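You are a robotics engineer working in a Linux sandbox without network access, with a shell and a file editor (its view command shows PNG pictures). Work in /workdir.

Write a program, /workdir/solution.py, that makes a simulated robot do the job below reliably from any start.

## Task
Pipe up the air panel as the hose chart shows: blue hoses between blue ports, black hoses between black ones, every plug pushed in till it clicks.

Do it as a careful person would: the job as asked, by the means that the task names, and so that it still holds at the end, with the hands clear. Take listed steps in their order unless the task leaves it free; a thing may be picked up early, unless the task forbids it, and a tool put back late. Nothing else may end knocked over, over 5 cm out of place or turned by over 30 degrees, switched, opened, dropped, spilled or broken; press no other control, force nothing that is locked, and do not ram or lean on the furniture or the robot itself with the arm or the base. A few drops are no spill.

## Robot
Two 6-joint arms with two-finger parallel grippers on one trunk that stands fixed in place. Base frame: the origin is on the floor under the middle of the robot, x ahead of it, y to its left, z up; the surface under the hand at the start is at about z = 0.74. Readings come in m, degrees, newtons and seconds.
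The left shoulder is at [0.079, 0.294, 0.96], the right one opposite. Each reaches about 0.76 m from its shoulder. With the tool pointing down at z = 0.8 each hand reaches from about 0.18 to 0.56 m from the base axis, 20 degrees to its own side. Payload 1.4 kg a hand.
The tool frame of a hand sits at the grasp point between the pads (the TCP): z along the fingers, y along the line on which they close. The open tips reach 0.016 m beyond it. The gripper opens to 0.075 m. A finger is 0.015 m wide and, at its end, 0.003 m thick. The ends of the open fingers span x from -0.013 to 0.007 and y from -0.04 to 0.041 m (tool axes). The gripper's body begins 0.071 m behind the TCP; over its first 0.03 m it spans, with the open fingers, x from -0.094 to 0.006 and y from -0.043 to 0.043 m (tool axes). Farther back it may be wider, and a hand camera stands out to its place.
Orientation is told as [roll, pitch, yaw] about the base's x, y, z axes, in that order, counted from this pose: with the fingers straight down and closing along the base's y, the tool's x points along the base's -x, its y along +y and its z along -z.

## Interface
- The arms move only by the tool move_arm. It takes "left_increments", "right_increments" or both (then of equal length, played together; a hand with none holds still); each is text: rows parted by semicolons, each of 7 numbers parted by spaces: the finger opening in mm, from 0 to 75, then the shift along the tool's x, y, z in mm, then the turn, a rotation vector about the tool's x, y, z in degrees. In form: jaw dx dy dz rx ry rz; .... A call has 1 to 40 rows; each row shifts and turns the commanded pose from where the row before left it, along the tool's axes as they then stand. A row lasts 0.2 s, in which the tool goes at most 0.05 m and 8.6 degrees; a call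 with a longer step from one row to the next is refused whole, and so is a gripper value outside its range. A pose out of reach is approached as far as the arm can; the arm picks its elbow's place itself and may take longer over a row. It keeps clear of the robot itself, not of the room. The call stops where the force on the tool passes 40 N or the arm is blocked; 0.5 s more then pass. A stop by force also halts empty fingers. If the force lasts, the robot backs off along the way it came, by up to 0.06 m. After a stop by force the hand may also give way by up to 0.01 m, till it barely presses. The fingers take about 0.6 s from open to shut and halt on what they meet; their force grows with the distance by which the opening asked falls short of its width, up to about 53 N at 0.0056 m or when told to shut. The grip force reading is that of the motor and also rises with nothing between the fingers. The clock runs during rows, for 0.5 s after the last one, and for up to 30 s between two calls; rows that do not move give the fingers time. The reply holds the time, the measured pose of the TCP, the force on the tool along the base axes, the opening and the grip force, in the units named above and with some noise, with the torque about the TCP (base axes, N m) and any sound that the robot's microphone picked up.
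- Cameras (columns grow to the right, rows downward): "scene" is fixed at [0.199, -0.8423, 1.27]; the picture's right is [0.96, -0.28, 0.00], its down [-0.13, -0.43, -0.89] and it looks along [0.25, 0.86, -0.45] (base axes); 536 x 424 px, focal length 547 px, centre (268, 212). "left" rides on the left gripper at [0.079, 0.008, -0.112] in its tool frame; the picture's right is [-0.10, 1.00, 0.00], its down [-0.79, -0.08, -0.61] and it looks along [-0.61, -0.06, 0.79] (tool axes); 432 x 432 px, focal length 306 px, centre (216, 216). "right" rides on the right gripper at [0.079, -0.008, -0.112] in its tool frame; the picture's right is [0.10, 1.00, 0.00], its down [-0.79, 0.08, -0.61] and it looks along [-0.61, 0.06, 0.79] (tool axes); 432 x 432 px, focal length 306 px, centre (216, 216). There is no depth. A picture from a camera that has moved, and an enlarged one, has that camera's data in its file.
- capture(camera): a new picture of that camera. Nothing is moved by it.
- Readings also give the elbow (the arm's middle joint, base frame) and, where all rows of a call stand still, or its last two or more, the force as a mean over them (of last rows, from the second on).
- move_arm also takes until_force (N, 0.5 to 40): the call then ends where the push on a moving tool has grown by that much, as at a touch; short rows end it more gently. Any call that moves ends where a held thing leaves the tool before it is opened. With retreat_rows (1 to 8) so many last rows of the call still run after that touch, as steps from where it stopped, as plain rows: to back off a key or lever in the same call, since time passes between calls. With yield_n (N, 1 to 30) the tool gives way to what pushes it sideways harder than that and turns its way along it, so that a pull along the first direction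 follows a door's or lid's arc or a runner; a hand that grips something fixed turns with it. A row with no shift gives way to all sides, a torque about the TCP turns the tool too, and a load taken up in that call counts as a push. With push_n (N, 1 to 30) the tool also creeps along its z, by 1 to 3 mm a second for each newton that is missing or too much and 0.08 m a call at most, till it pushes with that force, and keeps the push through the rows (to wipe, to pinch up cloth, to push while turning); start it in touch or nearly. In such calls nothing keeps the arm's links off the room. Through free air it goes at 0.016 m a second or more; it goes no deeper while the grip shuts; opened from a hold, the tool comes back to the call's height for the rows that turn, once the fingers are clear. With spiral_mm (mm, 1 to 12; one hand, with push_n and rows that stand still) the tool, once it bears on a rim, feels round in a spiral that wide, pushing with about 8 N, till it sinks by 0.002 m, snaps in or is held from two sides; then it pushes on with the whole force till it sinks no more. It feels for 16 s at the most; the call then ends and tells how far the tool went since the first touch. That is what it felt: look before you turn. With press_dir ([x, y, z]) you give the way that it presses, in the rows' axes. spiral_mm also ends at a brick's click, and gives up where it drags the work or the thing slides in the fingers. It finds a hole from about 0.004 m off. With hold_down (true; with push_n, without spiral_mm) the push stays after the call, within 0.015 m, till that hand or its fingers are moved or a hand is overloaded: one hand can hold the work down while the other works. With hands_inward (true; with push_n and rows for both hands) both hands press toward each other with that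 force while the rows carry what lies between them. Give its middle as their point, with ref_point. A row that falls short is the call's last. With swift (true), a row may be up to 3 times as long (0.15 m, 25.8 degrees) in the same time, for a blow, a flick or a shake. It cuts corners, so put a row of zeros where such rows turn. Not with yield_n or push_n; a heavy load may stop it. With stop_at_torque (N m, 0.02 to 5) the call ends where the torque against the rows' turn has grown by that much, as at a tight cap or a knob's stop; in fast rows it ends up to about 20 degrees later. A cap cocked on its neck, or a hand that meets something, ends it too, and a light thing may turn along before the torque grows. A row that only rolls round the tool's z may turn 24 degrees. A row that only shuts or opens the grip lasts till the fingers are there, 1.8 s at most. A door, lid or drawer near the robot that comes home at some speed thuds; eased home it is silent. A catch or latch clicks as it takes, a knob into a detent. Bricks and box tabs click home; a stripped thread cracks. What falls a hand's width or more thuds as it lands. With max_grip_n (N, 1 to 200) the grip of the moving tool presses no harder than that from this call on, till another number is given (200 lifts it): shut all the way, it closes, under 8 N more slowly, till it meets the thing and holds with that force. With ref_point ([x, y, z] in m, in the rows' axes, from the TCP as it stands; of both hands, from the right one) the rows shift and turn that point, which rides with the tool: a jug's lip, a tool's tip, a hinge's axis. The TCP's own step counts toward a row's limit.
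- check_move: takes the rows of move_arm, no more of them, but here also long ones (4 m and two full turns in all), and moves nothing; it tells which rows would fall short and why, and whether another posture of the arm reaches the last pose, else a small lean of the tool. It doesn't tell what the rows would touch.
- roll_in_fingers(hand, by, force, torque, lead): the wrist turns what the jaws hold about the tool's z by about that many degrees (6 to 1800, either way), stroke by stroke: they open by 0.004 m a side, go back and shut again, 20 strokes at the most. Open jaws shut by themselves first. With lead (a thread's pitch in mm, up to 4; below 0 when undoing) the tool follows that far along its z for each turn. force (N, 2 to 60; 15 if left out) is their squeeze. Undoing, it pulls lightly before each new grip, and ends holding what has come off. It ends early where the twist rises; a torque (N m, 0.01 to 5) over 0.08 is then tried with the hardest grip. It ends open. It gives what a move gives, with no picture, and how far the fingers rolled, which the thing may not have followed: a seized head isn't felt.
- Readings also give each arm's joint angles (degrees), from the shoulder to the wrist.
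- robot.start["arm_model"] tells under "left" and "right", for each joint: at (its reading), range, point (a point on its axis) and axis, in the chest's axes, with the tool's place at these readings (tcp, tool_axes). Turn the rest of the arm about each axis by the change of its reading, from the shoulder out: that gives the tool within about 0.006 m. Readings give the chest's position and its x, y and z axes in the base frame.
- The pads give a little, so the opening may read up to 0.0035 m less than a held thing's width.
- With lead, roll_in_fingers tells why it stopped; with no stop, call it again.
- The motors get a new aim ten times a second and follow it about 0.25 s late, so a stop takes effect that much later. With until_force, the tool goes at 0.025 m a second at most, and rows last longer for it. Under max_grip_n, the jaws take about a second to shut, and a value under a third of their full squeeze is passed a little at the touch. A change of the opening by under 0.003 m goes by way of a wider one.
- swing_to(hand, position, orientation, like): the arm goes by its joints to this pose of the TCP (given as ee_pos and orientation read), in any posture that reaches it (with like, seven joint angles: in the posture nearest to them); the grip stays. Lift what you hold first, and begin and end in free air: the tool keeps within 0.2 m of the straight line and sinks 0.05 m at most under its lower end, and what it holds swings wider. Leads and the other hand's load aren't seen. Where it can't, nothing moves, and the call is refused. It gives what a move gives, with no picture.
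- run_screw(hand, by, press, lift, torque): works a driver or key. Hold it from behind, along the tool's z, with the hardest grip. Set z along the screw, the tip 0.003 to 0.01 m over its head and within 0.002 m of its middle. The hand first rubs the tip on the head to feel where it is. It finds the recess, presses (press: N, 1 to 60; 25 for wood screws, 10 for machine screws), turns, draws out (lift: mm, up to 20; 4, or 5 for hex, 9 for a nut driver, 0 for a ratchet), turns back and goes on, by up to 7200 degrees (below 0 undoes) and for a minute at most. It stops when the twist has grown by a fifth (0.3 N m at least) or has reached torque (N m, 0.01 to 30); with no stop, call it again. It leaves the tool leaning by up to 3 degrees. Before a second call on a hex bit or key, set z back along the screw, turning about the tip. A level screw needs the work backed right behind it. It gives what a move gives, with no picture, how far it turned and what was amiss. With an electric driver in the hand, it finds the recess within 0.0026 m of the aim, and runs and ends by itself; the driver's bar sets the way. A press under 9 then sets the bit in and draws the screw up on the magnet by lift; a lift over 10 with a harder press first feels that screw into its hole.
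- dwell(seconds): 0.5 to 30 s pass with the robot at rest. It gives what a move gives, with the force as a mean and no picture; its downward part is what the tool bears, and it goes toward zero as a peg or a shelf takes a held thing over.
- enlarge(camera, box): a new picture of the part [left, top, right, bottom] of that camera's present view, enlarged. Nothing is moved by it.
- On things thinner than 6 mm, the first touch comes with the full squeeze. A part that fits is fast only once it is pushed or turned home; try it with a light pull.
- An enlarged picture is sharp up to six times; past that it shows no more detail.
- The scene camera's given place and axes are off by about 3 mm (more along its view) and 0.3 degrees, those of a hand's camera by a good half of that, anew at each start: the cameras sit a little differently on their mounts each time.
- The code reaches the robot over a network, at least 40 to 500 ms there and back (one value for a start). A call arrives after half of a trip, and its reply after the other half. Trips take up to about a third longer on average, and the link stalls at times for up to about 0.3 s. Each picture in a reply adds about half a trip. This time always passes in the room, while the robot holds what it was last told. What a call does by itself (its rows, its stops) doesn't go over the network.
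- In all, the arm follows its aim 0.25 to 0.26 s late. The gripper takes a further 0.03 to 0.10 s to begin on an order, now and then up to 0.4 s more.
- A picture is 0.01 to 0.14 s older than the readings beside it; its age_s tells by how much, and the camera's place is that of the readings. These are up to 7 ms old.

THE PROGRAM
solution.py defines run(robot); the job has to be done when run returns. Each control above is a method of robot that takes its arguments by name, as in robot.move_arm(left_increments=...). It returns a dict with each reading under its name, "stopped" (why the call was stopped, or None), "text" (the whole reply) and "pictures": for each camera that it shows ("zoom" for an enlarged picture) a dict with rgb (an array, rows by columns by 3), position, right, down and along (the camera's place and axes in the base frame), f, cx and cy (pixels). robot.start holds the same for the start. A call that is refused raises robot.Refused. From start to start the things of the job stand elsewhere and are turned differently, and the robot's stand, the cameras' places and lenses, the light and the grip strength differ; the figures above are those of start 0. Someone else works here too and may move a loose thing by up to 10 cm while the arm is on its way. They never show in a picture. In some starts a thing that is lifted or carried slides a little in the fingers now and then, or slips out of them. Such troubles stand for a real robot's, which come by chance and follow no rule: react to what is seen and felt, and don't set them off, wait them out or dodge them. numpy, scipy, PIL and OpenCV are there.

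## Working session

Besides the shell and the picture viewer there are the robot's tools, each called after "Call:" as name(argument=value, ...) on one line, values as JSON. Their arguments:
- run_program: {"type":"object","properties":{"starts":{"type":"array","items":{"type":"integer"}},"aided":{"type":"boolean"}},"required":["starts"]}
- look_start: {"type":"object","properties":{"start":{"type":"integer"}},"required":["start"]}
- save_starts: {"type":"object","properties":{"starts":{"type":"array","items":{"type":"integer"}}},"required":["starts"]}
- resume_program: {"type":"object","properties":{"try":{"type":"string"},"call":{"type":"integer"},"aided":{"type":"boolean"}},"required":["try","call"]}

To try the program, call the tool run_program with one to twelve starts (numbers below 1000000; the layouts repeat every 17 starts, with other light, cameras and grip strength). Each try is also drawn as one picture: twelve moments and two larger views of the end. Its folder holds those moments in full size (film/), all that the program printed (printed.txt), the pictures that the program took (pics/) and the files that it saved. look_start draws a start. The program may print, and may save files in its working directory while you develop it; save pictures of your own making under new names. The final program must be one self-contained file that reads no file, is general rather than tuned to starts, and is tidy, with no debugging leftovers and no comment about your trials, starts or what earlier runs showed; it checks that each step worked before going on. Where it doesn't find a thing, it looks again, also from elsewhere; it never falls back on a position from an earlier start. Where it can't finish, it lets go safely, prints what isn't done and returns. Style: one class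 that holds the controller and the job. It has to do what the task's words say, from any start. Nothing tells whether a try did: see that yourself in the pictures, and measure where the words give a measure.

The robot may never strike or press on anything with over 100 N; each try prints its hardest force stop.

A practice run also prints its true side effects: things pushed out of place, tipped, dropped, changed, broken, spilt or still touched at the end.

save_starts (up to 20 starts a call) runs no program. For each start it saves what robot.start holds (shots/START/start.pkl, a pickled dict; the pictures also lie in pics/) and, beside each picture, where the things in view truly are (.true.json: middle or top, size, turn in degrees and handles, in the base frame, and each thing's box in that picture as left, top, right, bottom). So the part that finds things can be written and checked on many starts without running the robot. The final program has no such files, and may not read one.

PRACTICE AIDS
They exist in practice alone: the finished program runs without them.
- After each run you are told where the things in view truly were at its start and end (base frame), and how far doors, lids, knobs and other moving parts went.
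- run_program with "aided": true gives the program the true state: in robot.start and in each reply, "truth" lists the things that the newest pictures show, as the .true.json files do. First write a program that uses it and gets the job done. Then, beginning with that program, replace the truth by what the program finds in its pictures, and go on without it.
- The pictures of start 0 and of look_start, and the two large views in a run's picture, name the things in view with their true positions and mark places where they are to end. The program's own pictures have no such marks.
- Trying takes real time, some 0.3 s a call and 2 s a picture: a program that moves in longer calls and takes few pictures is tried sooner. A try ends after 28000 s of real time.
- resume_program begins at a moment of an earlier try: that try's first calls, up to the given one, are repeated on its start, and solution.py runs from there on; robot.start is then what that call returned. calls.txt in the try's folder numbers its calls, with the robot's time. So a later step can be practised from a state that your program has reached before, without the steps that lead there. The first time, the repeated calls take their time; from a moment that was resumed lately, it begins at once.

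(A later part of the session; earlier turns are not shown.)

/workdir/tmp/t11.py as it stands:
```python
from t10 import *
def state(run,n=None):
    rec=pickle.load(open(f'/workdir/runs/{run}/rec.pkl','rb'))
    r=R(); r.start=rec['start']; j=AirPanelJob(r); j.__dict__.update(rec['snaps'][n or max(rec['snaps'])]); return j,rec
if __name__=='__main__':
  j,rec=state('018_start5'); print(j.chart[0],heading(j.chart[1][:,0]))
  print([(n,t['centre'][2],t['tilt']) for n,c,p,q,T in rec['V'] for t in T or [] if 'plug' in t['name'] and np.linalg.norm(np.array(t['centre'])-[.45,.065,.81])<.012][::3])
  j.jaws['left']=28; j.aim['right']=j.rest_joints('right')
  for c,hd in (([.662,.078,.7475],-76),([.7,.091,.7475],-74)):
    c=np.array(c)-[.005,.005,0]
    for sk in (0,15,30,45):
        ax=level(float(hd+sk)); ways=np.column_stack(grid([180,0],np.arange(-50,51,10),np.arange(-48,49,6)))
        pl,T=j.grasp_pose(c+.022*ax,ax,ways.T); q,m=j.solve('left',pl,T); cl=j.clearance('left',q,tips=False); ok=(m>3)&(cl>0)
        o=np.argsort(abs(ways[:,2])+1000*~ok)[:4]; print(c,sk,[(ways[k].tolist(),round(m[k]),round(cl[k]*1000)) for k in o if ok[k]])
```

```bash
cd /workdir && cat dev/p5_pick.py dev/p6_hang.py
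```

```text
    # ---------------------------------------------------------------- taking a plug from the table

    def plan_grasp(self, hand, tip, axis):
        """The merit (up to 1) of the best way to take a lying plug, and the hand's skew, lean and bank.

        A hand that is turned round or leans too little can't seat the plug, but can draw it nearer.
        """
        ways = np.array(grid(np.r_[-24:25:8, 156:205:8], [PICK_LEAN, 31, 15, 0], np.arange(-24, 25, 8)))
        (skew, lean, bank), (places, tools) = ways, self.grasp_pose(tip, axis, ways)
        rating = np.minimum(*(self.rate(hand, places + rise * UP, tools, 0.012, tips=False)[1] for rise in (0, HOVER)))
        merit = np.where((lean > 30) & (skew < 90), np.exp((lean - PICK_LEAN) / 50), 0.4) * (0.6 + 0.4 * rating)
        merit *= (rating > 0.1) * np.exp(-(bank / 26) ** 2 - (bank / 26) ** 6 - 2 * level(skew)[:, 1] ** 2)
        return merit.max(), ways[:, merit.argmax()]

    @staticmethod
    def grasp_pose(tip, axis, way):
        tools = tool_axes(heading(axis) + 180 + way[0], way[1], way[2])
        return tip - GRIP_AT * axis - tools @ PAD, tools

    @staticmethod
    def crowding(view, tip, axis):
        """How much lies where the fingers go beside a plug, from 0 to 1."""
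        depth, offset = (MM * values[:, None] for values in grid(np.arange(16, 40, 2), np.r_[-18:-10, 11:19]))
        pixels = project(view, tip - depth * axis + offset * np.cross(UP, axis))
        covered = sum(sample(tint(view["rgb"], colour), pixels) for colour in COLOURS)
        return min(1.0, 6 * np.mean(past_fingers(view, pixels) * covered))

    def judge_hose(self, hand, colour, tip, axis):
        """How well it suits (up to 1) to take a hose by this plug.

        Lifting it from under another hose could knot the two.  And a hose keeps its curve: taken by
        the plug from which it curves to the far side, its arch later stands clear of the valve ports.
        """
        view = self.look_at(hand, tip - 0.135 * axis, 0.3, heading(-axis), 20, radius=0.1)
        if view is None:
            return 1.0
        points, ways = self.follow_hose(view, colour, tip, axis)
        buried = self.crossed_over(view, colour, points[:410], ways[:410])
        return (0.3 if buried else 1.0) * (0.55 if SIDE[hand] * (ways[-1] - ways[0]) > 0 else 1.0)

    def survey(self, hand, colour):
        """Look over one side of the table; gives the best grasp of a loose plug, and the hoses' bends."""
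        best, bends, judged, known, self.lying = (0,), [], [], self.lying, []
        self.park(OTHER[hand])
        self.jaws[hand] = 75
        for looks, (along, across) in enumerate(SURVEY_SPOTS):
            spot = np.r_[self.panel[:2] + [along, SIDE[hand] * across], self.table]
            view, grasps = self.look_at(hand, spot, 0.28, 90 * SIDE[hand], 20), []
            if view is None:
                continue
            bends += self.hose_bends(view, colour)
            for tip, axis in self.lying_plugs(view, colour):
                self.lying.append(tip)
                crowded, (merit, way) = self.crowding(view, tip, axis), self.plan_grasp(hand, tip, axis)
                merit *= (1 - 0.5 * crowded) * 0.5 ** count_near(tip, self.misses)
                for port in self.half_fitted():
                    merit *= np.linalg.norm(tip - self.ports()[port]) < HOSE_SPAN and not count_near(tip, known)
                grasps.append((merit, way, tip, axis, crowded))
            for merit, way, tip, axis, crowded in sorted(grasps, key=lambda grasp: -grasp[0]):
                if merit > best[0]:
                    suits = [suits for other, suits in judged if count_near(tip, [other])]
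                    judged.append((tip, suits[0] if suits else self.judge_hose(hand, colour, tip, axis)))
                    best = max(best, (merit * judged[-1][1], way, tip, axis, crowded), key=lambda grasp: grasp[0])
            if best[0] > max(0.75 - 0.1 * looks, FAIR_GRASP):
                break
        if self.half_fitted():
            self.lying = known
        nearest = [min((np.linalg.norm(bend[1] - tip) for tip in self.lying), default=1) for bend in bends]
        return best, [bend for bend, distance in zip(bends, nearest) if 0.06 < distance < 0.24]

    def fetch(self, colour):
        """Take a loose plug of this colour, or else lay a hose out so that one can be taken."""
        for hand in HANDS if colour == "blue" else HANDS[::-1]:
            (merit, *grasp), bends = self.survey(hand, colour)
            by_bend = merit < (0.01 if self.just_laid_out else FAIR_GRASP) and not self.half_fitted()
            self.just_laid_out = by_bend and self.lay_out(hand, bends)
            if self.just_laid_out:
                return
            if merit > 0:
                self.pick(hand, colour, *grasp)
                return
        raise Setback(f"no loose {colour} plug is to be seen within reach")

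    def lay_out(self, hand, bends):
        """Take a hose by its bend and lay it beside the panel, plugs inward; tells whether one was in reach."""
        if not bends:
            return False
        sharpness, points, ways = (np.array(values)[:, None] for values in zip(*bends))
        flip, lean = grid((0, 180), np.arange(-40, 41, 10))
        tools, self.jaws[hand] = tool_axes(ways + flip, lean), 34
        places = points - tools @ PAD
        joints, merit = self.rate(hand, places + HOVER * UP, tools, hoses=True)
        merit = np.minimum(merit, self.rate(hand, places, tools, 0.02, tips=False)[1])
        missed = np.array([count_near(point, self.misses, 0.03) for point in points])[:, None]
        best = np.unravel_index(np.argmax((merit > 0.3) * (3 + merit + sharpness - abs(lean) / 90 - missed)), merit.shape)
        if merit[best] <= 0.3:
            return False
        self.misses.append(points[best[0], 0])
        self.travel({hand: joints[best]})
        self.reach(hand, places[best] + 0.008 * UP, tools[best], 0.003)
        self.lower(hand, places[best][2] - 0.001)
        self.set_jaws(hand, 0, rest=4)
        width = self.state[hand + "_width"]
        self.glide(hand, HOVER * UP, 0.01)
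        if not 0.0007 < (width + self.state[hand + "_width"]) / 2 < 0.007:
            raise Setback(f"the {hand} hand caught no hose")
        high = np.r_[self.panel[:2] + [0.02, 0.2 * SIDE[hand]], self.table + 0.24]
        joints, merit = self.rate(hand, high, tool_axes(0, np.arange(0, -41, -5)))
        self.travel({hand: joints[merit.argmax()]}, 0.025)
        self.glide(hand, [0, 0.01 * SIDE[hand], -0.06], 0.01)
        self.glide(hand, [0, 0.19 * SIDE[hand], -0.15], 0.015)
        self.let_go(hand)
        return True

    def pick(self, hand, colour, way, tip, axis, crowded):
        self.misses.append(tip)
        self.lying = [other for other in self.lying if np.linalg.norm(other - tip) > 0.06]
        askew = abs(np.sin(np.radians(way[0])))
        self.jaws[hand] = 28 + 15 * askew
        place, tool = self.grasp_pose(tip, axis, way)
        self.travel({hand: self.solve(hand, place + HOVER * UP, tool)[0]})
        for height in (0.018, 0.007):
            view = self.close_up(hand, tip - 0.02 * axis, 0.042)
            seen = [plug for plug in self.lying_plugs(view, colour) if angle(plug[1], axis) < 20]
            seen.sort(key=lambda plug: np.linalg.norm(plug[0] - tip))
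            if not seen or np.linalg.norm(seen[0][0] - tip) > 0.018:
                raise Setback("the plug isn't where it was")
            tip, axis, _ = self.fit_plug(view, *seen[0], np.eye(3), [0.002, 0.002, 0.002, 0.01, 0.01, 0.05])
            place, tool = self.grasp_pose(tip, axis, way)
            if crowded > 0.3 and height < 0.01:
                self.set_jaws(hand, 19 + 20 * askew, rest=2)
            self.reach(hand, place + height * UP, tool, 0.0015)
        self.lower(hand, place[2] - 0.001)
        self.grip(hand, tip, axis)
        self.glide(hand, HOVER * UP, 0.01)
        self.check_grip(hand)
        self.misses.pop()
        self.takes_left = 3
        self.measure_held(hand, colour)

    def grip(self, hand, tip, axis):
        place, tool = self.pose(hand)
        self.set_jaws(hand, 0, rest=4)
        self.held[hand] = (tip - place) @ tool * [1, 0, 1], unit(axis @ tool * [1, 0, 1])
        self.tip_distances[hand] = []

    def check_grip(self, *hands):
        for hand in hands:
            width = self.state[hand + "_width"]
            if not 0.009 < width < 0.0145:
                self.held[hand] = None
                raise Setback(f"the {hand} hand holds no plug (opening {width / MM:.1f} mm)")

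    def held_plug(self, hand):
        place, tool = self.pose(hand)
        return place + tool @ self.held[hand][0], tool @ self.held[hand][1]

    def measure_held(self, hand, colour, view=None):
        """See how the plug sits in the fingers; tells whether it was seen."""
        tip, axis = self.held_plug(hand)
        view = view or self.close_up(hand, tip - 0.015 * axis, 0.032)
        fit = self.plug_near(view, colour, tip, axis, 0.012, 10, held=True)
        if fit is None:
            return False
        eye, (place, tool) = view["position"], self.pose(hand)
        # Only an outline that is clear all round tells the plug's distance and slant.
        if fit[2] > 0.84:
            self.tip_distances[hand].append(np.linalg.norm(fit[0] - eye))
            axis = fit[1]
        distance = np.median(self.tip_distances[hand][-3:] or np.linalg.norm(tip - eye))
        self.held[hand] = (eye + distance * unit(fit[0] - eye) - place) @ tool, unit(axis @ tool * [1, 0, 1])
        return True

    def sits_well(self, hand):
        """Whether the hand can stand the plug upright on a port and stay clear of the panel."""
        tip, axis = self.held[hand]
        return 44 < angle(axis, UP) < 66 and axis[0] > 0 and 0.02 < (tip - PAD) @ axis < 0.036

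    def lay_down(self, hand):
        """Draw a plug that sits badly to a free place on the table where it can be taken well, and let it go."""
        along, across, way = grid(np.arange(-0.11, 0.11, 0.03), np.arange(0.01, 0.26, 0.02), np.arange(-250, -69, 15))
        tips = np.column_stack([self.panel[0] + along, self.panel[1] + SIDE[hand] * across, self.table + 0 * along])
        tips, axes = tips + BODY_RADIUS * UP, level(SIDE[hand] * way)
        tip, axis = self.held[hand]
        tools = tool_axes(heading(axes) + 180 * (axis[0] > 0), np.sign(axis[0]) * (90 - angle(axis, UP)))
        places = tips - tools @ tip
        behind, merit = self.rate(hand, places + 0.03 * UP - 0.1 * axes, tools, 0.015)
        for poses in ((places, tools), self.grasp_pose(tips, axes, (0, PICK_LEAN, 0))):
            merit = np.minimum(merit, self.rate(hand, *poses, 0.025, tips=False)[1])
        merit = np.minimum(merit, self.room(tips - GRIP_AT * axes + 0.02 * UP) / 0.025)
        for other in self.lying:
            merit = np.minimum(merit, np.linalg.norm((tips - other)[:, :2] * [1, 0.4], axis=1) / 0.08)
        for port in self.half_fitted():
            merit = np.minimum(merit, (HOSE_SPAN - np.linalg.norm(tips - 0.07 * axes - self.ports()[port], axis=1)) / 0.05)
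        k = np.argmax(merit + 3 * (merit > 0.2) - abs(way + 100) / 150 - abs(along) - 2 * abs(across - 0.21))
        if merit[k] <= 0:
            raise Setback("there is no place to lay the plug down")
        if self.half_fitted():
            behind[k] = self.solve(hand, places[k] + 0.03 * UP, tools[k])[0]
        self.travel({hand: behind[k]}, 0.025)
        self.reach(hand, places[k] + 0.015 * UP, tools[k], 0.004)
        self.lower(hand, places[k][2])
        self.let_go(hand)

    # ---------------------------------------------------------------- taking the other plug in the air

    def hang_offset(self, hand, tools):
        """From the tool to the middle of the plug that hangs at the far end of the held hose."""
        tip, axis = self.held[hand]
        out = -tools @ axis
        half = np.radians(angle(out, -UP))[..., None] / 2
        bend = 2 * HOSE_BEND * (np.sin(half) * unit(out * [1, 1, 0]) + (1 - np.cos(half)) * UP)
        return tools @ (tip - PLUG_LENGTH * axis + 2 * PAD) + bend - (HOSE_LENGTH + PLUG_LENGTH - GRIP_AT) * UP

    def taking_joints(self, hand, points, back, axis=-UP, other_joints=None):
        """The best joints, and their rating, to wait this far from each point where a plug hangs."""
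        yaws, tilt = SIDE[hand] * np.arange(-100, 1, 10), self.lined_up(np.eye(3), -UP, axis)
        tools, ahead = tilt @ tool_axes(yaws, TAKE_LEAN), level(yaws) @ tilt.T
        places = points[..., None, :] - tools @ PAD
        tools = np.broadcast_to(tools, places.shape + (3,))
        rating = self.rate(hand, places + 0.02 * ahead, tools, hoses=True, other_joints=other_joints)[1]
        joints, waiting = self.rate(hand, places - back * ahead, tools, hoses=True, other_joints=other_joints)
        rating = np.minimum(rating, waiting) - abs(SIDE[hand] * yaws + 45) / 300
        best = np.argmax(rating, -1)[..., None]
        return np.take_along_axis(joints, best[..., None], -2)[..., 0, :], rating.max(-1)

    def plan_meeting(self, holder):
        """The holder's joints for dangling the free plug where the other hand can take it, and that place.

        The hose leaves the holder toward the other hand, so that it can't wind round the fingers later.
        """
        along, across = grid(np.arange(-0.08, 0.07, 0.02), np.arange(0.05, 0.24, 0.02))
        points = np.column_stack([self.panel[0] + along, self.panel[1] + SIDE[holder] * across,
                                  np.full(len(along), self.table + HANG_HEIGHT)])
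        yaw, lean, roll = grid(np.arange(-45, 31, 15), np.arange(-95, -44, 10), np.arange(-120, 121, 15))
        tools = tool_axes(SIDE[holder] * yaw, lean) @ turn(np.outer(np.radians(roll), UP))
        axis = self.held[holder][1]
        tools = tools[(tools @ axis)[:, 1] * SIDE[holder] > 0.5 * abs(axis[0])]
        places = points[:, None] - self.hang_offset(holder, tools)
        joints, margin = self.solve(holder, places, np.broadcast_to(tools, places.shape + (3,)))
        holding = np.minimum((margin - 3) / 12, 1) - abs(angle(tools @ axis, UP) - 80) / 100
        holding -= abs(heading(tools[..., 2])) / 300
        joints = joints[range(len(points)), holding.argmax(1)]
        taking = self.taking_joints(OTHER[holder], points, 0.08, other_joints=joints[:, None])[1]
        best = np.argmax(np.minimum(holding.max(1), taking) + 2 * across - 2 * abs(along + 0.04))
        return joints[best], points[best]

    def lift_hose(self, holder):
        """Raise the held plug till the other one hangs free; gives the place where it should hang."""
        joints, point = self.plan_meeting(holder)
        if abs(joints[5] - self.aim[holder][5]) > 1.5:
            place = np.r_[point[0], point[1] + 0.06 * SIDE[holder], self.table + 0.25]
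            fingers_down = self.solve(holder, place, tool_axes(0, -12))[0]
            for roll in (self.aim[holder][5], joints[5]):
                self.travel({holder: np.r_[fingers_down[:5], roll]}, 0.03)
        self.travel({holder: joints}, 0.025)
        self.check_grip(holder)
        return point

    def find_hanging(self, hand, colour, point):
        """Wait near where a plug should hang and look for it, also from farther back; gives its tip and axis."""
        for look, (back, rise) in enumerate(((0.08, 0), (0.11, 0.04), (0.11, -0.02))):
            rise += 0.02 * (self.setbacks % 3)
            self.travel({hand: self.taking_joints(hand, point + rise * UP, back)[0]})
            self.call("dwell", seconds=2)
            view = self.capture(hand) if look else self.close_up(hand, point, 0.08)
            plug = self.plug_near(view, colour, point - GRIP_AT * UP, -UP, 0.06 + 0.025 * look, 20 + 10 * look)
            if plug:
                return plug[:2]
        raise Setback("the hanging plug isn't to be seen")

    def take_hanging(self, holder, colour):
        self.takes_left -= 1
        hand, point = OTHER[holder], self.lift_hose(holder)
        self.jaws[hand] = 75
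        tip, axis = self.find_hanging(hand, colour, point)
        if tip[2] + GRIP_AT > point[2] + 0.04:
            self.takes_left -= 1
            raise Setback("the hose doesn't hang free")
        if self.taking_joints(hand, tip - GRIP_AT * axis, 0.05, axis)[1] < 0.3:
            self.glide(holder, np.minimum(point - tip + GRIP_AT * axis, [1, 1, 0]), step=0.01)
            tip, axis = self.find_hanging(hand, colour, point)
        joints, rating = self.taking_joints(hand, tip - GRIP_AT * axis, 0.05, axis)
        if rating < -0.2:
            raise Setback("the plug hangs out of reach")
        self.travel({hand: joints}, 0.02)
        slant, tool = np.radians(-TAKE_LEAN), self.aimed(hand)[1]
        for k in range(7):
            self.check_grip(holder)
            view = self.close_up(hand, tip - 0.02 * axis, 0.035 if k else 0.055)
            plug = self.plug_near(view, colour, tip, axis, 0.03, 16)
            if plug is None:
                raise Setback("the hanging plug was lost from sight")
            tip, axis, _ = plug
            ahead = unit(np.cross(axis, np.cross(tool[:, 2], axis)))
            grip = tip - GRIP_AT * axis + 0.001 * (ahead - axis)
            miss = grip - self.pose(hand)[0] - self.pose(hand)[1] @ PAD
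            if k and np.all(np.abs([miss @ ahead, miss @ tool[:, 1], miss @ axis]) < [0.003, 0.007, 0.0025]):
                self.grip(hand, tip, axis)
                self.check_grip(hand, holder)
                self.measure_held(hand, colour)
                self.takes_left = 3
                return
            if k > 1 and miss @ ahead > 0.005:
                slant, grip = slant + 0.05, grip - 0.005 * ahead
            wanted = self.lined_up(tool, [np.sin(slant), 0, np.cos(slant)], axis)
            if self.rate(hand, grip - wanted @ PAD, wanted)[1] > 0:
                tool = wanted
            self.jaws[hand] = 40
            self.reach(hand, grip - tool @ PAD, tool, 0.002, 0.012)
        raise Setback("the hanging plug keeps dodging the fingers")

    @staticmethod
    def lined_up(tools, local, direction):
        """These tool axes, turned the shortest way till a direction in the tool frame lies as wanted."""
        now = tools @ local
        return turn(unit(np.cross(now, direction)) * np.radians(angle(now, direction))[..., None]) @ tools

    def let_go(self, hand, distance=0.05):
        self.set_jaws(hand, max(self.jaws[hand], 28), rest=2)
        self.held[hand] = None
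        self.withdraw(hand, distance, np.outer([0, 0.3, 0.6], UP) - self.aimed(hand)[1][:, 2])

    def hand_over(self, hand):
        """Let a plug that sits badly hang from the other hand, so that it can be taken anew."""
        joints, point = self.plan_meeting(OTHER[hand])
        below = self.taking_joints(hand, point + 0.06 * UP, 0.02, other_joints=joints)[0]
        self.travel({OTHER[hand]: joints, hand: below}, 0.025)
        self.let_go(hand)
```

```bash
cd /workdir && cat dev/p7_seat.py dev/p8_main.py
```

```text
    # ---------------------------------------------------------------- seating a plug

    def upright(self, hand, point, yaw):
        """The pose that stands the held plug upright with its tip at this point."""
        tip, axis = self.held[hand]
        tools = self.lined_up(tool_axes(yaw, PICK_LEAN - 90), axis, -UP)
        return point - tools @ tip, tools

    def plan_seating(self, hand, port):
        """Yaws for seating a plug in this port, with the joints to wait over it and their merits."""
        yaws, top = SIDE[hand] * np.arange(-110, 31, 7), self.ports()[port]
        away = self.rest_joints(OTHER[hand])
        joints, merit = self.rate(hand, *self.upright(hand, top + 0.05 * UP, yaws), other_joints=away)
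        merit = np.minimum(merit, (self.solve(hand, *self.upright(hand, top + ARCH_TOP * UP, yaws))[1] - 3) / 6)
        down = self.rate(hand, *self.upright(hand, top - TIP_LENGTH * UP, yaws), 0.02, other_joints=away, tips=False)[1]
        merit = np.minimum(merit, down)
        for other in self.ports()[list(self.seated)]:
            behind = np.clip((top - other) @ level(yaws).T, 0, 0.16)[:, None]
            merit = np.minimum(merit, np.linalg.norm(top - behind * level(yaws) - other, axis=1) / 0.03)
        return yaws, joints, merit - abs(SIDE[hand] * yaws + 50) / 200

    def bring_to_ports(self, targets):
        """Carry the held plugs over the fitted hoses and down to their ports; gives each hand's yaw."""
        plans = {hand: self.plan_seating(hand, port) for hand, port in targets.items()}
        if len(plans) == 2:
            (_, left, left_merit), (_, right, right_merit) = plans["left"], plans["right"]
            apart = self.clearance("left", np.broadcast_to(left[:, None], (len(left), *right.shape)), right)
            merit = np.minimum(np.minimum.outer(left_merit, right_merit), apart / 0.02)
            merit = merit + 0.2 * np.add.outer(left_merit, right_merit)
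            picks = dict(zip(HANDS, np.unravel_index(merit.argmax(), merit.shape)))
        else:
            picks = {hand: plan[2].argmax() for hand, plan in plans.items()}
        yaws = {hand: plans[hand][0][k] for hand, k in picks.items()}
        above = {hand: self.upright(hand, self.ports()[port] + ARCH_TOP * UP, yaws[hand]) for hand, port in targets.items()}
        self.travel({hand: self.solve(hand, *above[hand])[0] for hand in targets}, 0.02)
        self.check_grip(*targets)
        for hand, port in targets.items():
            self.measure_held(hand, COLOURS[port % 2])
        self.play({hand: self.line(hand, (0.05 - ARCH_TOP) * UP) for hand in targets}, 0.02)
        self.check_grip(*targets)
        return yaws

    def line_up(self, hand, port, yaw, offset):
        """Guide the plug's tip by camera till it stands just over the port; gives the point aimed at."""
        colour, tops = COLOURS[port % 2], [self.ports()[port]]
        top = tops[0]
        self.measure_held(hand, colour)
        for look, height in enumerate((0.018, 0.007, 0.007, 0.012, 0.007, 0.007)):
            self.reach(hand, *self.upright(hand, top + offset + height * UP, yaw), step=0.012)
            self.check_grip(hand)
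            view = self.close_up(hand, top + (0.008 + height / 2) * UP, 0.026 + height / 2)
            seen = self.fit_port(view, top)
            if seen is not None:
                # A look tells the port's direction well but its distance poorly, so that is averaged.
                tops.append(seen)
                ray = unit(seen - view["position"])
                top = seen + ray * (ray @ (np.mean(tops, axis=0) - seen))
            plug_seen = self.measure_held(hand, colour, view) or look > 3
            if plug_seen and height < 0.01 and np.linalg.norm((self.held_plug(hand)[0] - top - offset)[:2]) < 0.0013:
                break
        return top + offset

    def press(self, hand, force, shift):
        """Add a force straight down through the plug's tip, by the joints' aims, while the hand shifts."""
        _, _, points, axes = self.true_chain(hand, self.joints(hand))
        strain = force * (np.cross(self.held_plug(hand)[0] - points, axes) @ UP) / STIFFNESS
        self.glide(hand, shift, 0.005, strain=strain)

    def push_home(self, hand, port, top):
        """Lower the plug into the port and press harder and harder till it clicks."""
        clicks = self.clicks
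        self.glide(hand, top - 0.005 * UP - self.held_plug(hand)[0], step=0.004)
        slack, depth = self.aim[hand] - self.joints(hand), self.held_plug(hand)[0][2]
        for force in (6, 5, 4, 4, 4, 3):
            if self.clicks > clicks:
                break
            tip = self.held_plug(hand)[0]
            self.press(hand, force, 0.7 * (top - tip) * [1, 1, 0] + (tip[2] - depth) * UP)
            depth = tip[2]
        if self.clicks > clicks:
            self.seated.add(port)
        self.play({hand: np.array([self.aim[hand], self.joints(hand) + slack])}, step=0.01)

    def seat(self, hand, port, yaw):
        for ahead in (0, -0.002, 0.0015, -0.004):
            self.push_home(hand, port, self.line_up(hand, port, yaw, ahead * level(yaw)))
            if port in self.seated:
                self.let_go(hand, 0.1)
                rise = self.panel[2] + ARCH_TOP - self.pose(hand)[0][2]
                self.withdraw(hand, rise, UP + np.outer([0, -0.2, 0.1], level(yaw)))
                self.park(hand)
                return
            self.glide(hand, 0.02 * UP, 0.005)
        raise Setback(f"the plug doesn't click into {PORT_NAMES[port]}")

    # ---------------------------------------------------------------- the job

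    def step(self, pair):
        """Do the next thing that this hose needs."""
        colour = COLOURS[pair[0] % 2]
        free = sorted((port for port in pair if port not in self.seated), key=lambda port: -PORTS[port, 1])
        holders = [hand for hand in HANDS if self.held[hand]]
        self.check_grip(*holders)
        awkward = [hand for hand in holders if not self.sits_well(hand) and (len(free) == 2 or self.setbacks > 3)]
        if not holders:
            self.fetch(colour)
        elif len(holders) == 1 and (awkward or self.takes_left <= 0):
            self.lay_down(holders[0])
        elif len(holders) < len(free):
            self.take_hanging(holders[0], colour)
        elif awkward:
            self.hand_over(awkward[0])
        else:
            targets = dict(zip(holders, free))
            yaws = self.bring_to_ports(targets)
            for hand, port in targets.items():
                self.seat(hand, port, yaws[hand])

    def back_off(self):
        """After a setback, let go of what is seated or badly caught and draw the empty hands out of the way."""
        for hand in HANDS:
            tip = self.held[hand] and self.held_plug(hand)[0]
            if tip is not None and count_near(tip + TIP_LENGTH * UP, self.ports()[list(self.seated)]):
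                self.held[hand] = None
            if not self.held[hand] and not self.parked(hand):
                self.let_go(hand)
                self.park(hand)

    def persist(self, name, step, done):
        """Repeat a step till its work is done, recovering from setbacks; tells whether it got done."""
        self.setbacks, action = 0, step
        for _ in range(40):
            if action is step and done() or self.setbacks > 11:
                break
            try:
                action()
                action = step
            except Setback as setback:
                print(f"{name}: {setback}")
                self.setbacks += 1
                action = self.back_off if action is step else step
        return done()

    def prepare(self):
        self.find_panel()
        self.calibrate()
        self.pairs = self.read_chart()

    def clear_hands(self):
        """Put down what is still held and go to rest."""
        for hand in HANDS:
            if self.held[hand] and self.setbacks < 3:
                self.lay_down(hand)
            elif self.held[hand]:
                self.let_go(hand)
        self.park(*HANDS)

    def run(self):
        self.persist("getting ready", self.prepare, lambda: self.pairs)
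        for pair in sorted(self.pairs, key=lambda pair: (abs(PORTS[pair[1], 1]), PORTS[pair[1], 1], -pair[1])):
            if not self.persist(PORT_NAMES[pair[1]], lambda: self.step(pair), lambda: self.seated.issuperset(pair)):
                break
        self.persist("clearing the hands", self.clear_hands, lambda: self.parked(*HANDS) and not any(self.held.values()))
        missing = [name for port, name in enumerate(PORT_NAMES) if port not in self.seated]
        print("Not piped up: " + ", ".join(missing) if missing else "All twelve plugs have clicked in.")


def run(robot):
    AirPanelJob(robot).run()
```

```bash
cd /workdir && cat dev/p3_vis.py; cat tmp/t54.py; cat tmp/t53.py; cat tmp/t51.py; cat tmp/ed.py
```

```text
    # ---------------------------------------------------------------- pictures

    def calibrated(self, camera, picture, joints=None):
        """A picture with the place and axes that its camera truly had."""
        view = {"rgb": picture["rgb"].astype(np.float32), "f": picture["f"], "position": np.array(picture["position"]),
                "centre": np.array([picture["cx"], picture["cy"]]), "camera": camera, "picture": picture,
                "axes": np.column_stack([picture[name] for name in ("right", "down", "along")]), "joints": joints}
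        error = self.errors[self.SLOTS[camera]]
        if camera == "scene":
            return shifted(view, error)
        view["joints"] = self.joints(camera) if joints is None else joints
        view["position"], view["axes"] = self.corrected(camera, view["joints"], view["position"], view["axes"])
        tool = self.true_chain(camera, view["joints"])[1]
        return shifted(view, np.r_[tool @ error[6:9], tool @ error[9:12]])

    def capture(self, camera):
        return self.calibrated(camera, self.call("capture", camera=camera)["pictures"][camera])

    def lens(self, camera):
        """The present view of a camera, without taking a picture."""
        start = self.robot.start["pictures"][camera]
        if camera == "scene":
            return self.calibrated(camera, start)
        (place, tool), (place0, tool0) = self.reading(camera), self.first_reading[camera]
        change = tool @ tool0.T
        moved = {name: change @ start[name] for name in ("right", "down", "along")}
        return self.calibrated(camera, dict(start, position=place + change @ (start["position"] - place0), **moved))

    def close_up(self, camera, point, radius):
        view = self.lens(camera)
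        size = np.array(view["rgb"].shape[1::-1])
        half = view["f"] * radius / np.linalg.norm(point - view["position"])
        half = np.clip(half / size[1], 1 / 12, 0.49) * size
        middle = np.clip(project(view, point), half, size - half)
        box = [int(round(v)) for v in (*(middle - half), *(middle + half))]
        return self.calibrated(camera, self.call("enlarge", camera=camera, box=box)["pictures"]["zoom"])

    # ---------------------------------------------------------------- the panel and the calibration

    def ports(self, panel=None):
        panel = self.panel if panel is None else panel
        return PORTS @ turn(panel[3] * UP).T + panel[:3]

    @property
    def panel(self):
        return self.panel_guess + self.errors[:4]

    @property
    def table(self):
        return self.panel[2] - PORT_HEIGHT

    def search_panel(self, view, reach, step):
        """The panel's pose that puts the most blue on its blue ports, and how well it does (0 to 1)."""
        blur = 0.003 * view["f"] / np.linalg.norm(self.panel[:3] - view["position"])
        blue = cv2.GaussianBlur(tint(view["rgb"], "blue"), (0, 0), blur)
        x, y, yaw = grid(np.arange(-reach, reach, step), np.arange(-reach, reach, step), np.arange(-9, 10, 1.5))
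        yaw = yaw + np.degrees(self.panel[3])
        origin, score = self.panel[:3] + np.column_stack([x, y, 0 * x]), 0
        for k, (along, across, _) in enumerate(PORTS):
            collars = origin + along * level(yaw) + across * level(yaw + 90) - COLLAR_DEPTH * UP
            found = sample(blue, project(view, collars))
            score = score + (-0.5 * found if k % 2 else np.sqrt(found))
        best = np.argmax(score)
        return np.r_[origin[best], np.radians(yaw[best])], score[best] / 6

    @staticmethod
    def port_middle(view, point, blue, reach):
        """The pixel at which a port's top is centred near this point, or None."""
        cell = 0.25 * MM
        n, m = int((0.007 + reach) / cell), int((0.0066 if blue else 0.0058) / cell)
        x, y = np.meshgrid(*[np.arange(-n, n + 1) * cell] * 2, indexing="ij")
        pixels = project(view, point + np.stack([x, y, 0 * x], -1))
        if not inside(view, pixels[n, n], 6):
            return None
        patch = sample(view["rgb"], pixels)
        patch = patch[..., 2] - patch[..., 0] if blue else patch.mean(2)
        radius = np.hypot(x, y)[n - m:n + m + 1, n - m:n + m + 1]
        model = radius > RING_RADIUS if blue else np.abs(radius - RING_RADIUS) < 0.0004
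        cells = np.linalg.inv(np.column_stack([pixels[n + 1, n], pixels[n, n + 1]]) - pixels[n, n][:, None])
        offsets = np.stack(np.meshgrid(*[np.arange(-15, 16)] * 2, indexing="ij"), -1)
        blur = np.exp(-0.5 * np.sum(offsets @ np.linalg.inv(0.64 * cells @ cells.T + 0.6 * np.eye(2)) * offsets, -1))
        model = cv2.filter2D(model.astype(np.float32), -1, blur / blur.sum(), borderType=cv2.BORDER_REPLICATE)
        match = cv2.matchTemplate(np.ascontiguousarray(patch), model, cv2.TM_CCOEFF_NORMED,
                                  mask=(radius <= m * cell).astype(np.float32))
        match = np.nan_to_num(match, nan=0, posinf=0, neginf=0)
        i, j = np.unravel_index(match.argmax(), match.shape)
        if min(i, j) == 0 or max(i, j) == len(match) - 1 or not (0.7 if blue else 0.55) < match[i, j] <= 1:
            return None
        peak = [0.5 * (a - c) / (a - 2 * b + c - 1e-9) for a, b, c in (match[i - 1:i + 2, j], match[i, j - 1:j + 2])]
        return project(view, point + cell * np.array([i + peak[0] + m - n, j + peak[1] + m - n, 0]))

    def sight_ports(self, view):
        """Keep the ports that this picture shows for the calibration; tell whether they were enough."""
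        points, fitted = self.ports(self.search_panel(view, 0.05, 0.003)[0]), view
        for reach, wanted in ((0.009, range(0, 12, 2)), (0.004, range(12)), (0.0015, range(12))):
            seen = {k: self.port_middle(fitted, points[k], k % 2 == 0, reach) for k in wanted}
            index = np.array([k for k in seen if seen[k] is not None])
            if len(index) < 3:
                return False
            pixels = np.array([seen[k] for k in index])

            def misfit(twist):
                gaps = project(shifted(view, twist), points[index]) - pixels
                return np.r_[gaps.ravel() / 0.4, twist[:3] / 0.02, twist[3:] / 0.06]

            fitted = shifted(view, least_squares(misfit, np.zeros(6), loss="soft_l1", x_scale=0.01).x)
        good = np.linalg.norm(project(fitted, points[index]) - pixels, axis=1) < 1.0
        if good.sum() < 5:
            return False
        self.sightings.append((view["camera"], view["picture"], view["joints"], index[good], pixels[good]))
        self.fit_errors()
        return True

    def fit_errors(self):
        """Gauss-Newton over the panel's pose and the errors of the arms and the cameras."""
        arm = np.repeat([0.04, 0.04, 0.0015, 0.003, 0.003, 0.005], 3)
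        spread = np.r_[0.05, 0.05, 0.002, 0.05, [0.003] * 3, [0.005] * 3, arm, arm]
        play = np.repeat([0.0005, 0.002], 3)
        for _ in range(4):
            normal, pull = np.diag(spread ** -2), -self.errors / spread ** 2
            for camera, picture, joints, index, pixels in self.sightings:
                view, points = self.calibrated(camera, picture, joints), self.ports()[index]
                expected = project(view, points)
                by_point = np.stack([(project(view, points + 1e-5 * e) - expected) / 1e-5 for e in np.eye(3)], -1)
                by_twist = np.cross(by_point, (points - view["position"])[:, None])
                by_twist = np.concatenate([-by_point, by_twist], -1).reshape(-1, 6)
                slope = np.zeros((len(by_twist), len(spread)))
                slope[:, :3] = by_point.reshape(-1, 3)
                slope[:, 3] = apply(by_point, np.cross(UP, points - self.panel[:3])).ravel()
                slope[:, self.SLOTS[camera]] = by_twist @ self.camera_twists(view)
                weight = np.linalg.inv(0.3 ** 2 * np.eye(len(slope)) + (by_twist * play ** 2) @ by_twist.T)
                normal += slope.T @ weight @ slope
                pull += slope.T @ weight @ (pixels - expected).ravel()
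            self.errors += np.linalg.solve(normal, pull)

    def camera_twists(self, view):
        """How each calibrated error shifts and turns this view's camera."""
        if view["camera"] == "scene":
            return np.eye(6)
        _, tool, points, axes = self.true_chain(view["camera"], view["joints"])
        levers, none, eye = view["position"] - points, np.zeros((3, 3)), np.eye(3)
        return np.block([[np.cross(axes, levers).T, tool, none, eye, np.cross(eye, levers[0]).T],
                         [axes.T, none, tool, none, eye]])

    # ---------------------------------------------------------------- outlines of plugs and ports

    @staticmethod
    def outline(view, origin, axis, sides, arcs):
        """Points and tangents on the edges of a turned part, given by depth behind its origin and radius.

        An arc's angles count from the side that faces the camera; where it has a facing (+1: along the
        axis), the half is taken that stands against the background.
        """
        toward = unit(view["position"] - origin)
        across = unit(np.cross(axis, toward))
        near = np.cross(across, axis)
        points, tangents = [], []
        for depths, radius in sides:
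            for sign in (-1, 1):
                points.append(origin - np.outer(depths, axis) + sign * radius * across)
                tangents.append(np.tile(axis, (len(depths), 1)))
        for depth, radius, angles, facing in arcs:
            middle, angles = origin - depth * axis, np.radians(angles)[:, None]
            half = -near if facing * (view["position"] - middle) @ axis > 0 else near
            points.append(middle + radius * (np.cos(angles) * half + np.sin(angles) * across))
            tangents.append(np.cos(angles) * across - np.sin(angles) * half)
        return np.vstack(points), np.vstack(tangents)

    def fit_outline(self, view, origin, axis, shape, frame, spread, reach, ridges=0):
        """Move a part till its outline lies on the picture's edges; its last points may be bright lines.

        spread says how far it may shift and turn along the axes of frame.  Gives the origin, the axis
        and the share of the outline that found an edge.
        """
        def placed(x):
            return origin + frame @ (spread[:3] * x[:3]), turn(frame @ (spread[3:] * x[3:])) @ axis

        def pixels(x):
            return project(view, self.outline(view, *placed(x), *shape)[0])

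        x, scale = np.zeros(6), view["f"] / np.linalg.norm(origin - view["position"])
        for width in np.maximum(scale * reach * np.array([1, 0.7, 0.5, 0.3, 0.2, 0.2]), 2.5):
            points, tangents = self.outline(view, *placed(x), *shape)
            at = project(view, points)
            normals = unit(project(view, points + 1e-4 * tangents) - at) @ [[0, 1], [-1, 0]]
            offsets, trust = self.find_edges(view, at, normals, width, ridges)
            slope = np.stack([np.sum((pixels(x + 1e-3 * e) - at) * normals, 1) / 1e-3 for e in np.eye(6)], 1)
            step = np.zeros(6)
            for tolerance in np.maximum(width * np.array([0.8, 0.4, 0.2, 0.15]), 0.8):
                weight = trust / (1 + ((offsets - slope @ step) / tolerance) ** 2) ** 2
                normal = slope.T * weight @ slope + np.eye(6)
                step = np.linalg.solve(normal, slope.T @ (weight * offsets) - x)
            x += step
        return (*placed(x), np.mean((trust > 0.25) & (np.abs(offsets - slope @ step) < 1.5)))

    @staticmethod
    def find_edges(view, at, normals, width, ridges):
        steps = np.arange(-width - 4, width + 4.1, 0.5)
        lines = at[:, None] + normals[:, None] * steps[:, None]
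        along = normals[:, None] @ [[0, 1], [-1, 0]]
        profile = np.mean([sample(view["rgb"], lines + k * along) for k in (-1.5, -0.5, 0.5, 1.5)], 0)
        strength = np.linalg.norm(gaussian_filter1d(profile, 2, axis=1, order=1), axis=2)
        if ridges:
            strength[-ridges:] = np.maximum(-6 * gaussian_filter1d(profile[-ridges:, :, 0], 3, axis=1, order=2), 0)
        peaks = (strength >= np.roll(strength, 1, 1)) & (strength > np.roll(strength, -1, 1)) & (abs(steps) <= width)
        merit = peaks * np.sqrt(strength) * np.exp(-0.7 * (steps / width) ** 2)
        rows, best = np.arange(len(at)), np.clip(merit.argmax(1), 1, len(steps) - 2)
        a, b, c = (strength[rows, best + k] for k in (-1, 0, 1))
        offsets = steps[best] + 0.5 * np.clip(0.5 * (a - c) / (a - 2 * b + c - 1e-9), -1, 1)
        return offsets, np.clip((b - 0.8) / 4, 0, 1) * peaks[rows, best] * inside(view, at, width + 4)

    def fit_plug(self, view, tip, axis, frame, spread, held=False):
        shoulder = np.r_[-70:-34:7, 35:71:7]
        sides = [(np.linspace(0.0025, 0.0095, 8), TIP_RADIUS),
                 (np.linspace(0.012, 0.0165, 7) if held else np.linspace(0.0125, 0.034, 14), BODY_RADIUS)]
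        arcs = [(0, 0.0018, np.r_[-30:31:15], 1), (TIP_LENGTH, BODY_RADIUS, shoulder, 1),
                (BODY_END, 0.0058, np.r_[-72:-53:9, 54:73:9], -1)]
        if (view["position"] - tip) @ axis < -TIP_LENGTH:
            arcs.append((TIP_LENGTH, BODY_RADIUS, np.r_[-20:21:8], 1))
        return self.fit_outline(view, tip, axis, (sides, arcs), frame, np.asarray(spread), 0.002)

    def fit_port(self, view, point):
        """The middle of a port's top from a close-up, or None."""
        ring = np.r_[0:360:15]
        shape = ([(np.linspace(0.001, 0.0034, 5), COLLAR_RADIUS), (np.linspace(0.0068, 0.0095, 4), NECK_RADIUS)],
                 [(0, COLLAR_RADIUS - 0.0004, np.r_[-60:61:12], 1), (0, RING_RADIUS, ring, 0)])
        starts = [point + view["axes"] @ [u * MM, v * MM, 0] for u in (0, -3, 3) for v in (0, -2, 2)]
        fits = []
        for start in starts:
            fits.append(self.fit_outline(view, start, UP, shape, np.eye(3), np.repeat([0.003, 0], 3), 0.002, len(ring)))
            if fits[-1][2] > 0.7:
                break
        found, _, share = max(fits, key=lambda fit: fit[2])
        return found if share > 0.4 and np.linalg.norm(found - point) < 0.012 else None

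    @staticmethod
    def best_plugs(view, colour, guesses, least, judge):
        """The best of each set of guessed tips and axes, where the picture's colours suit a plug; best first.

        judge weighs how much brass the tip shows against how clearly the plug's shape stands out.
        """
        def mean(image, depths, offsets):
            depth, offset = (MM * values[:, None, None] for values in grid(depths, offsets))
            return sample(image, project(view, tips - depth * axes + offset * across)).mean(0)

        brass, body, found = tint(view["rgb"], "brass"), tint(view["rgb"], colour), []
        at_tip, at_body = (2, 5, 8), (13, 18, 23, 28, 34)
        for tips, axes in guesses:
            across = unit(np.cross(axes, view["position"] - tips))
            shape = mean(body, (39, 42), (-1, 1)) * (1 - mean(body * (1 - brass), (-2, *at_tip), (0,)))
            clear = [1 - mean(body, (20, 30, 40, 46, 52), (9 * side, 13 * side)) for side in (-1, 1)]
            shape *= np.max(clear, 0) * (1 + np.min(clear, 0)) / 2 * inside(view, project(view, tips + 0.005 * axes))
            outer = mean(brass, (-2.5, 14), (0,)) + mean(brass, at_tip, (-4.5, 4.5)) + mean(body, (3, 7), (-5.5, 5.5))
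            likeness = judge(np.minimum(1.2 * mean(brass, at_tip, (-1.8, 0, 1.8)), 1), shape)
            likeness *= mean(body, at_body, (-5, -2.5, 2.5, 5))
            likeness *= 1 - 0.25 * np.minimum(outer, 2) - 0.4 * mean(body, at_body, (-8.5, 8.5))
            best = np.argmax(likeness)
            found.append((likeness[best], tips[best], axes[best]))
        plugs = []
        for likeness, tip, axis in sorted(found, key=lambda plug: -plug[0]):
            middles = [other - GRIP_AT * way for other, way in plugs]
            if likeness > least and all(np.linalg.norm(tip - GRIP_AT * axis - middle) > 0.01 for middle in middles):
                plugs.append((tip, axis))
        return plugs

    def table_map(self, view, colour, height):
        """Cells a millimetre apart at this height over the table, and how much of the colour each shows."""
        x, y = np.meshgrid(*[np.arange(-0.3, 0.3, MM)] * 2)
        cells = on_plane(view, view["centre"], (self.table + height) * UP) + np.stack([x, y, 0 * x], -1)
        return cells, sample(tint(view["rgb"], colour), project(view, cells))

    def hose_bends(self, view, colour):
        """Places where a hose lies free on the table, as (how sharply it bends, point, heading)."""
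        def mean(lengths, offsets):
            length, offset = (MM * values[:, None, None, None] for values in grid(lengths, offsets))
            return sample(image, project(view, points[:, None] + length * level(ways) + offset * level(ways + 90))).mean(0)

        (cells, body), image = self.table_map(view, colour, HOSE_RADIUS), tint(view["rgb"], colour)
        points, ways = cells[body - cv2.GaussianBlur(body, (0, 0), 6) > 0.4][::9], np.arange(0, 180, 10)
        pixels = project(view, points)
        points = points[past_fingers(view, pixels) & inside(view, pixels, 20) & (self.room(points + 0.04 * UP) > 0.035)]
        if not len(points):
            return []
        free = mean((-7, -3, 3, 7), (0,)) - 3 * mean((-7, 0, 7), (-16, -10, -5.5, 5.5, 10, 16))
        straight = np.take_along_axis(mean((-24, -18, 18, 24), (-1, 1)), free.argmax(1)[:, None], 1)[:, 0]
        bends = zip(free.max(1) - straight, points, ways[free.argmax(1)])
        return list(itertools.compress(bends, free.max(1) > 0.55))

    def follow_hose(self, view, colour, tip, axis):
        """The points and headings along a lying hose from its plug into its bend, three to a millimetre."""
        image = cv2.morphologyEx(tint(view["rgb"], colour), cv2.MORPH_CLOSE, np.ones((5, 5)))
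        ahead, offset = (MM * values[:, None, None] for values in grid(np.arange(0, 15, 2), (-3, -1.3, 0, 1.3, 3)))
        point, way, track = np.r_[(tip - 0.06 * axis)[:2], self.table + HOSE_RADIUS], heading(-axis), []
        for _ in range(58):
            aside, bend = grid(np.linspace(-0.6, 0.6, 9) if track else np.arange(-7, 7, 0.5), np.arange(-16, 17, 2))
            starts = point + MM * aside[:, None] * level(way + 90)
            pixels = project(view, starts + ahead * level(way + bend) + offset * level(way + bend + 90))
            fit = np.mean(sample(image, pixels) * np.where(abs(offset[..., 0]) < HOSE_RADIUS, 5 / 3, -0.5), 0)
            k = np.argmax(fit - (bend / 60) ** 2)
            way += bend[k]
            track += [[*(starts[k] + step * MM / 3 * level(way)), way] for step in range(9)]
            point = starts[k] + 3 * MM * level(way)
            if fit[k] < 0.45:
                break
        track = gaussian_filter1d(track, 7, axis=0, mode="nearest")
        return track[:, :3], track[:, 3]

    @staticmethod
    def crossed_over(view, colour, points, ways):
        """Whether the shading along a hose breaks where another one meets it from both sides."""
        strip = sample(view["rgb"], project(view, points + np.arange(-15, 16)[:, None, None] * MM / 3 * level(ways + 90)))
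        change = gaussian_filter1d(np.log(strip[11:20].mean(2) + 5), 2, axis=1, order=1)
        change = np.sqrt(gaussian_filter1d(np.mean(change ** 2, 0), 5))
        beside = cv2.dilate(tint(strip, colour), np.ones((3, 61)))
        return np.max(change * np.minimum(beside[3], beside[-4])) > 3.5 * np.median(change)

    def lying_plugs(self, view, colour):
        """The tips and axes of the plugs that a picture shows lying on the table."""
        cells, body = self.table_map(view, colour, BODY_RADIUS)
        thick = cv2.GaussianBlur(body, (0, 0), 5) - cv2.GaussianBlur(body, (0, 0), 12)
        peaks = (thick > 0.25) & (thick == cv2.dilate(thick, np.ones((9, 9))))
        guesses = []
        for seeds, depths in ((cells[peaks][np.argsort(-thick[peaks])], np.arange(18, 33, 1.5)),
                              (on_plane(view, brass_spots(view), cells[0, 0]), (4, 5.5, 7))):
            back, aside, way = grid(depths, (-1, 0, 1), np.arange(0, 360, 4))
            offsets = MM * (back[:, None] * level(way) + aside[:, None] * level(way + 90))
            guesses += [(seed + offsets, level(way)) for seed in seeds[self.room(seeds) > 0.002][:30]]
        return self.best_plugs(view, colour, guesses, 0.42, lambda brass, shape: brass + 0.65 * (1 - brass) * shape)

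    def plug_near(self, view, colour, tip, axis, reach, tilt, held=False):
        """The fit of a hanging or held plug within this reach and tilt of a guess, or None."""
        middle, guesses = tip - axis * TIP_LENGTH / 2 - view["position"], []
        far, spin, aside = grid(np.linspace(-reach, reach, 9), np.radians(np.arange(-tilt, tilt + 1, 2)), [-MM, 0, MM])
        for ray in rays(view, brass_spots(view)):
            if np.linalg.norm(np.cross(ray, middle)) < reach:
                points = view["position"] + np.outer(ray @ middle + far, ray) + np.outer(aside, np.cross(ray, axis))
                axes = turn(np.outer(spin, ray)) @ axis
                guesses.append((points + axes * TIP_LENGTH / 2, axes))
        judge = (lambda brass, shape: brass) if reach < 0.05 else (lambda brass, shape: np.sqrt(brass) * shape)
        for rough_tip, rough_axis in self.best_plugs(view, colour, guesses[:25], 0.2 if held else 0.3, judge):
            ray = unit(rough_tip - view["position"])
            across = unit(np.cross(rough_axis, ray))
            frame = np.column_stack([across, np.cross(ray, across), ray])
            spread = [0.002, 0.002, reach / 2, np.radians(tilt) / 4, 0, 0.05]
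            if held:
                rough_tip = view["position"] + ray * (ray @ (tip - view["position"]))
            fit = self.fit_plug(view, rough_tip, rough_axis, frame, spread, held)
            if fit[2] > 0.4:
                return fit
        return None

from t11 import *
import sys
out=[]
for d in sorted(sum((glob.glob('/workdir/runs/%s_*'%a) for a in sys.argv[1:]),[])):
    run=d.split('/')[-1]; j,rec=state(run); o=[]
    for n,c,p,q,T in rec['V']:
        if c=='scene' or not(400<p['f']<900) or n<25 or not T: continue
        v=j.calibrated(c,p,q)
        if v['axes'][2,2]>-.7 or v['position'][2]<.93: continue
        mid=on_plane(v,np.array(p['rgb'].shape[1::-1])/2,np.array([0,0,.742]))
        best=None
        for i,t in enumerate(T):
            if 'plug' in t['name'] and t['centre'][2]<.76:
                k=i
                while k>=0 and 'air hose' not in T[k]['name']: k-=1
                if k<0 or i-k>2: continue
                ax=level(t['yaw']+90.); hose=np.array(T[k]['centre'])-t['centre']
                if ax@hose>0: ax=-ax
                e=np.linalg.norm((t['centre']-.098*ax-mid)[:2])
                if best is None or e<best[0]: best=(e,t,ax,np.cross(ax,hose)[2]*100)
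        if best is None or best[0]>.02: continue
        e,t,ax,side=best; col=t['name'].split()[0]
        # shift for the calibration: nearest detected
        pts,ways=j.follow_hose(v,col,np.array(t['centre'])+.022*ax,ax); tr=ways[-1]-ways[0]
        o.append('%d:%.0f/%.0f(%d)%s'%(n,side,tr,len(ways)//9,'' if side*tr<0 else '!!'))
    print(run[-3:],*o)
from t11 import *
import sys,re
rows=[]
for d in sorted(sum((glob.glob('/workdir/runs/%s_*'%a) for a in sys.argv[1:]),[])):
    run=d.split('/')[-1]; rec=pickle.load(open(d+'/rec.pkl','rb')); L=open(d+'/log.txt').read(); V=rec['V']
    P=rec['guess']+rec['errors'][:4]; ports=PORTS+P[:3]
    grips=[(int(m[1]),m[2],np.array(m[3].split(),float)) for m in re.finditer(r'#(\d+) t\d+\s+grip (\w+) c \[(.*?)\]',L)]
    pushes=[int(m[1]) for m in re.finditer(r'#(\d+) t\d+\s+pushed \w+ True',L)]
    meets=[(int(m[1])) for m in re.finditer(r'#(\d+) t\d+\s+meeting',L)]
    for m in re.finditer(r"#(\d+) t\d+\s+at ports {'left': (\d+), 'right': (\d+)} {'left': (\S+), 'right': (\S+)}",L):
        n0,a,b=int(m[1]),int(m[2]),int(m[3]); G=[g for g in grips if g[0]<n0 and g[2][2]<.77][-1]
        done=[p for p in pushes if p>n0][:2]
        if len(done)<2: continue
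        side=None
        for n,c,p,q,T in V[::-1]:
            if n<G[0] and T:
                for i,t in enumerate(T):
                    if 'plug' in t['name'] and np.linalg.norm(t['centre']-G[2])<.02:
                        k=i
                        while k>=0 and 'air hose' not in T[k]['name']: k-=1
                        if k>=0 and i-k<=2:
                            ax=level(t['yaw']+90.); hose=np.array(T[k]['centre'])-t['centre']
                            if ax@hose>0: ax=-ax
                            side=np.cross(ax,hose)[2]*100
                if side is not None: break
        mid=(ports[a]+ports[b])/2; ch=unit(ports[b]-ports[a]); nrm=np.cross(UP,ch); nrm*=np.sign(nrm[0]); seq=[]
        for n,c,p,q,T in V:
            if n>=done[1]:
                for t in T or []:
                    if 'air hose' in t['name'] and t['name'][:4]==COLOURS[a%2][:4] and t['centre'][2]>.8:
                        C=np.array(t['corners'])
                        if abs((t['centre']-mid)@ch)<.022 and np.linalg.norm(t['centre']-mid)<.13: seq.append((n,(t['centre']-mid)@nrm*100,(t['centre'][2]-P[2])*100))
        if seq: rows.append((a,b,run[-3:],G[1][0],side,seq[0],[s for s in seq if s[0]<done[1]+40][-1:] ,m[4],m[5]))
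for r in sorted(rows,key=lambda r:(r[0],r[1],r[4] or 0)):
    print(r[0],r[1],r[2],r[3],'side',None if r[4] is None else round(r[4],1),'lean %.1f z %.0f'%r[5][1:],*['-> %.1f z %.0f'%s[1:] for s in r[6]],r[7],r[8])
from t11 import *
import sys
run,k=sys.argv[1],int(sys.argv[2]); j,rec=state(run); P=j.ports()[k]
print([(n,t['centre'][2],t['tilt']) for n,c,p,q,T in rec['V'] for t in T or [] if 'plug' in t['name'] and np.linalg.norm(np.array(t['centre'])-P-.012*UP)<.012])
def sub(f,*pairs):
    p='/workdir/dev/'+f; s=open(p).read()
    for a,b in zip(pairs[::2],pairs[1::2]):
        assert a in s,a
        s=s.replace(a,b)
    open(p,'w').write(s)
def between(f,a,b,new):
    p='/workdir/dev/'+f; s=open(p).read(); i=s.index(a); j=s.index(b,i) if b else len(s)
    open(p,'w').write(s[:i]+new+s[j:])
```

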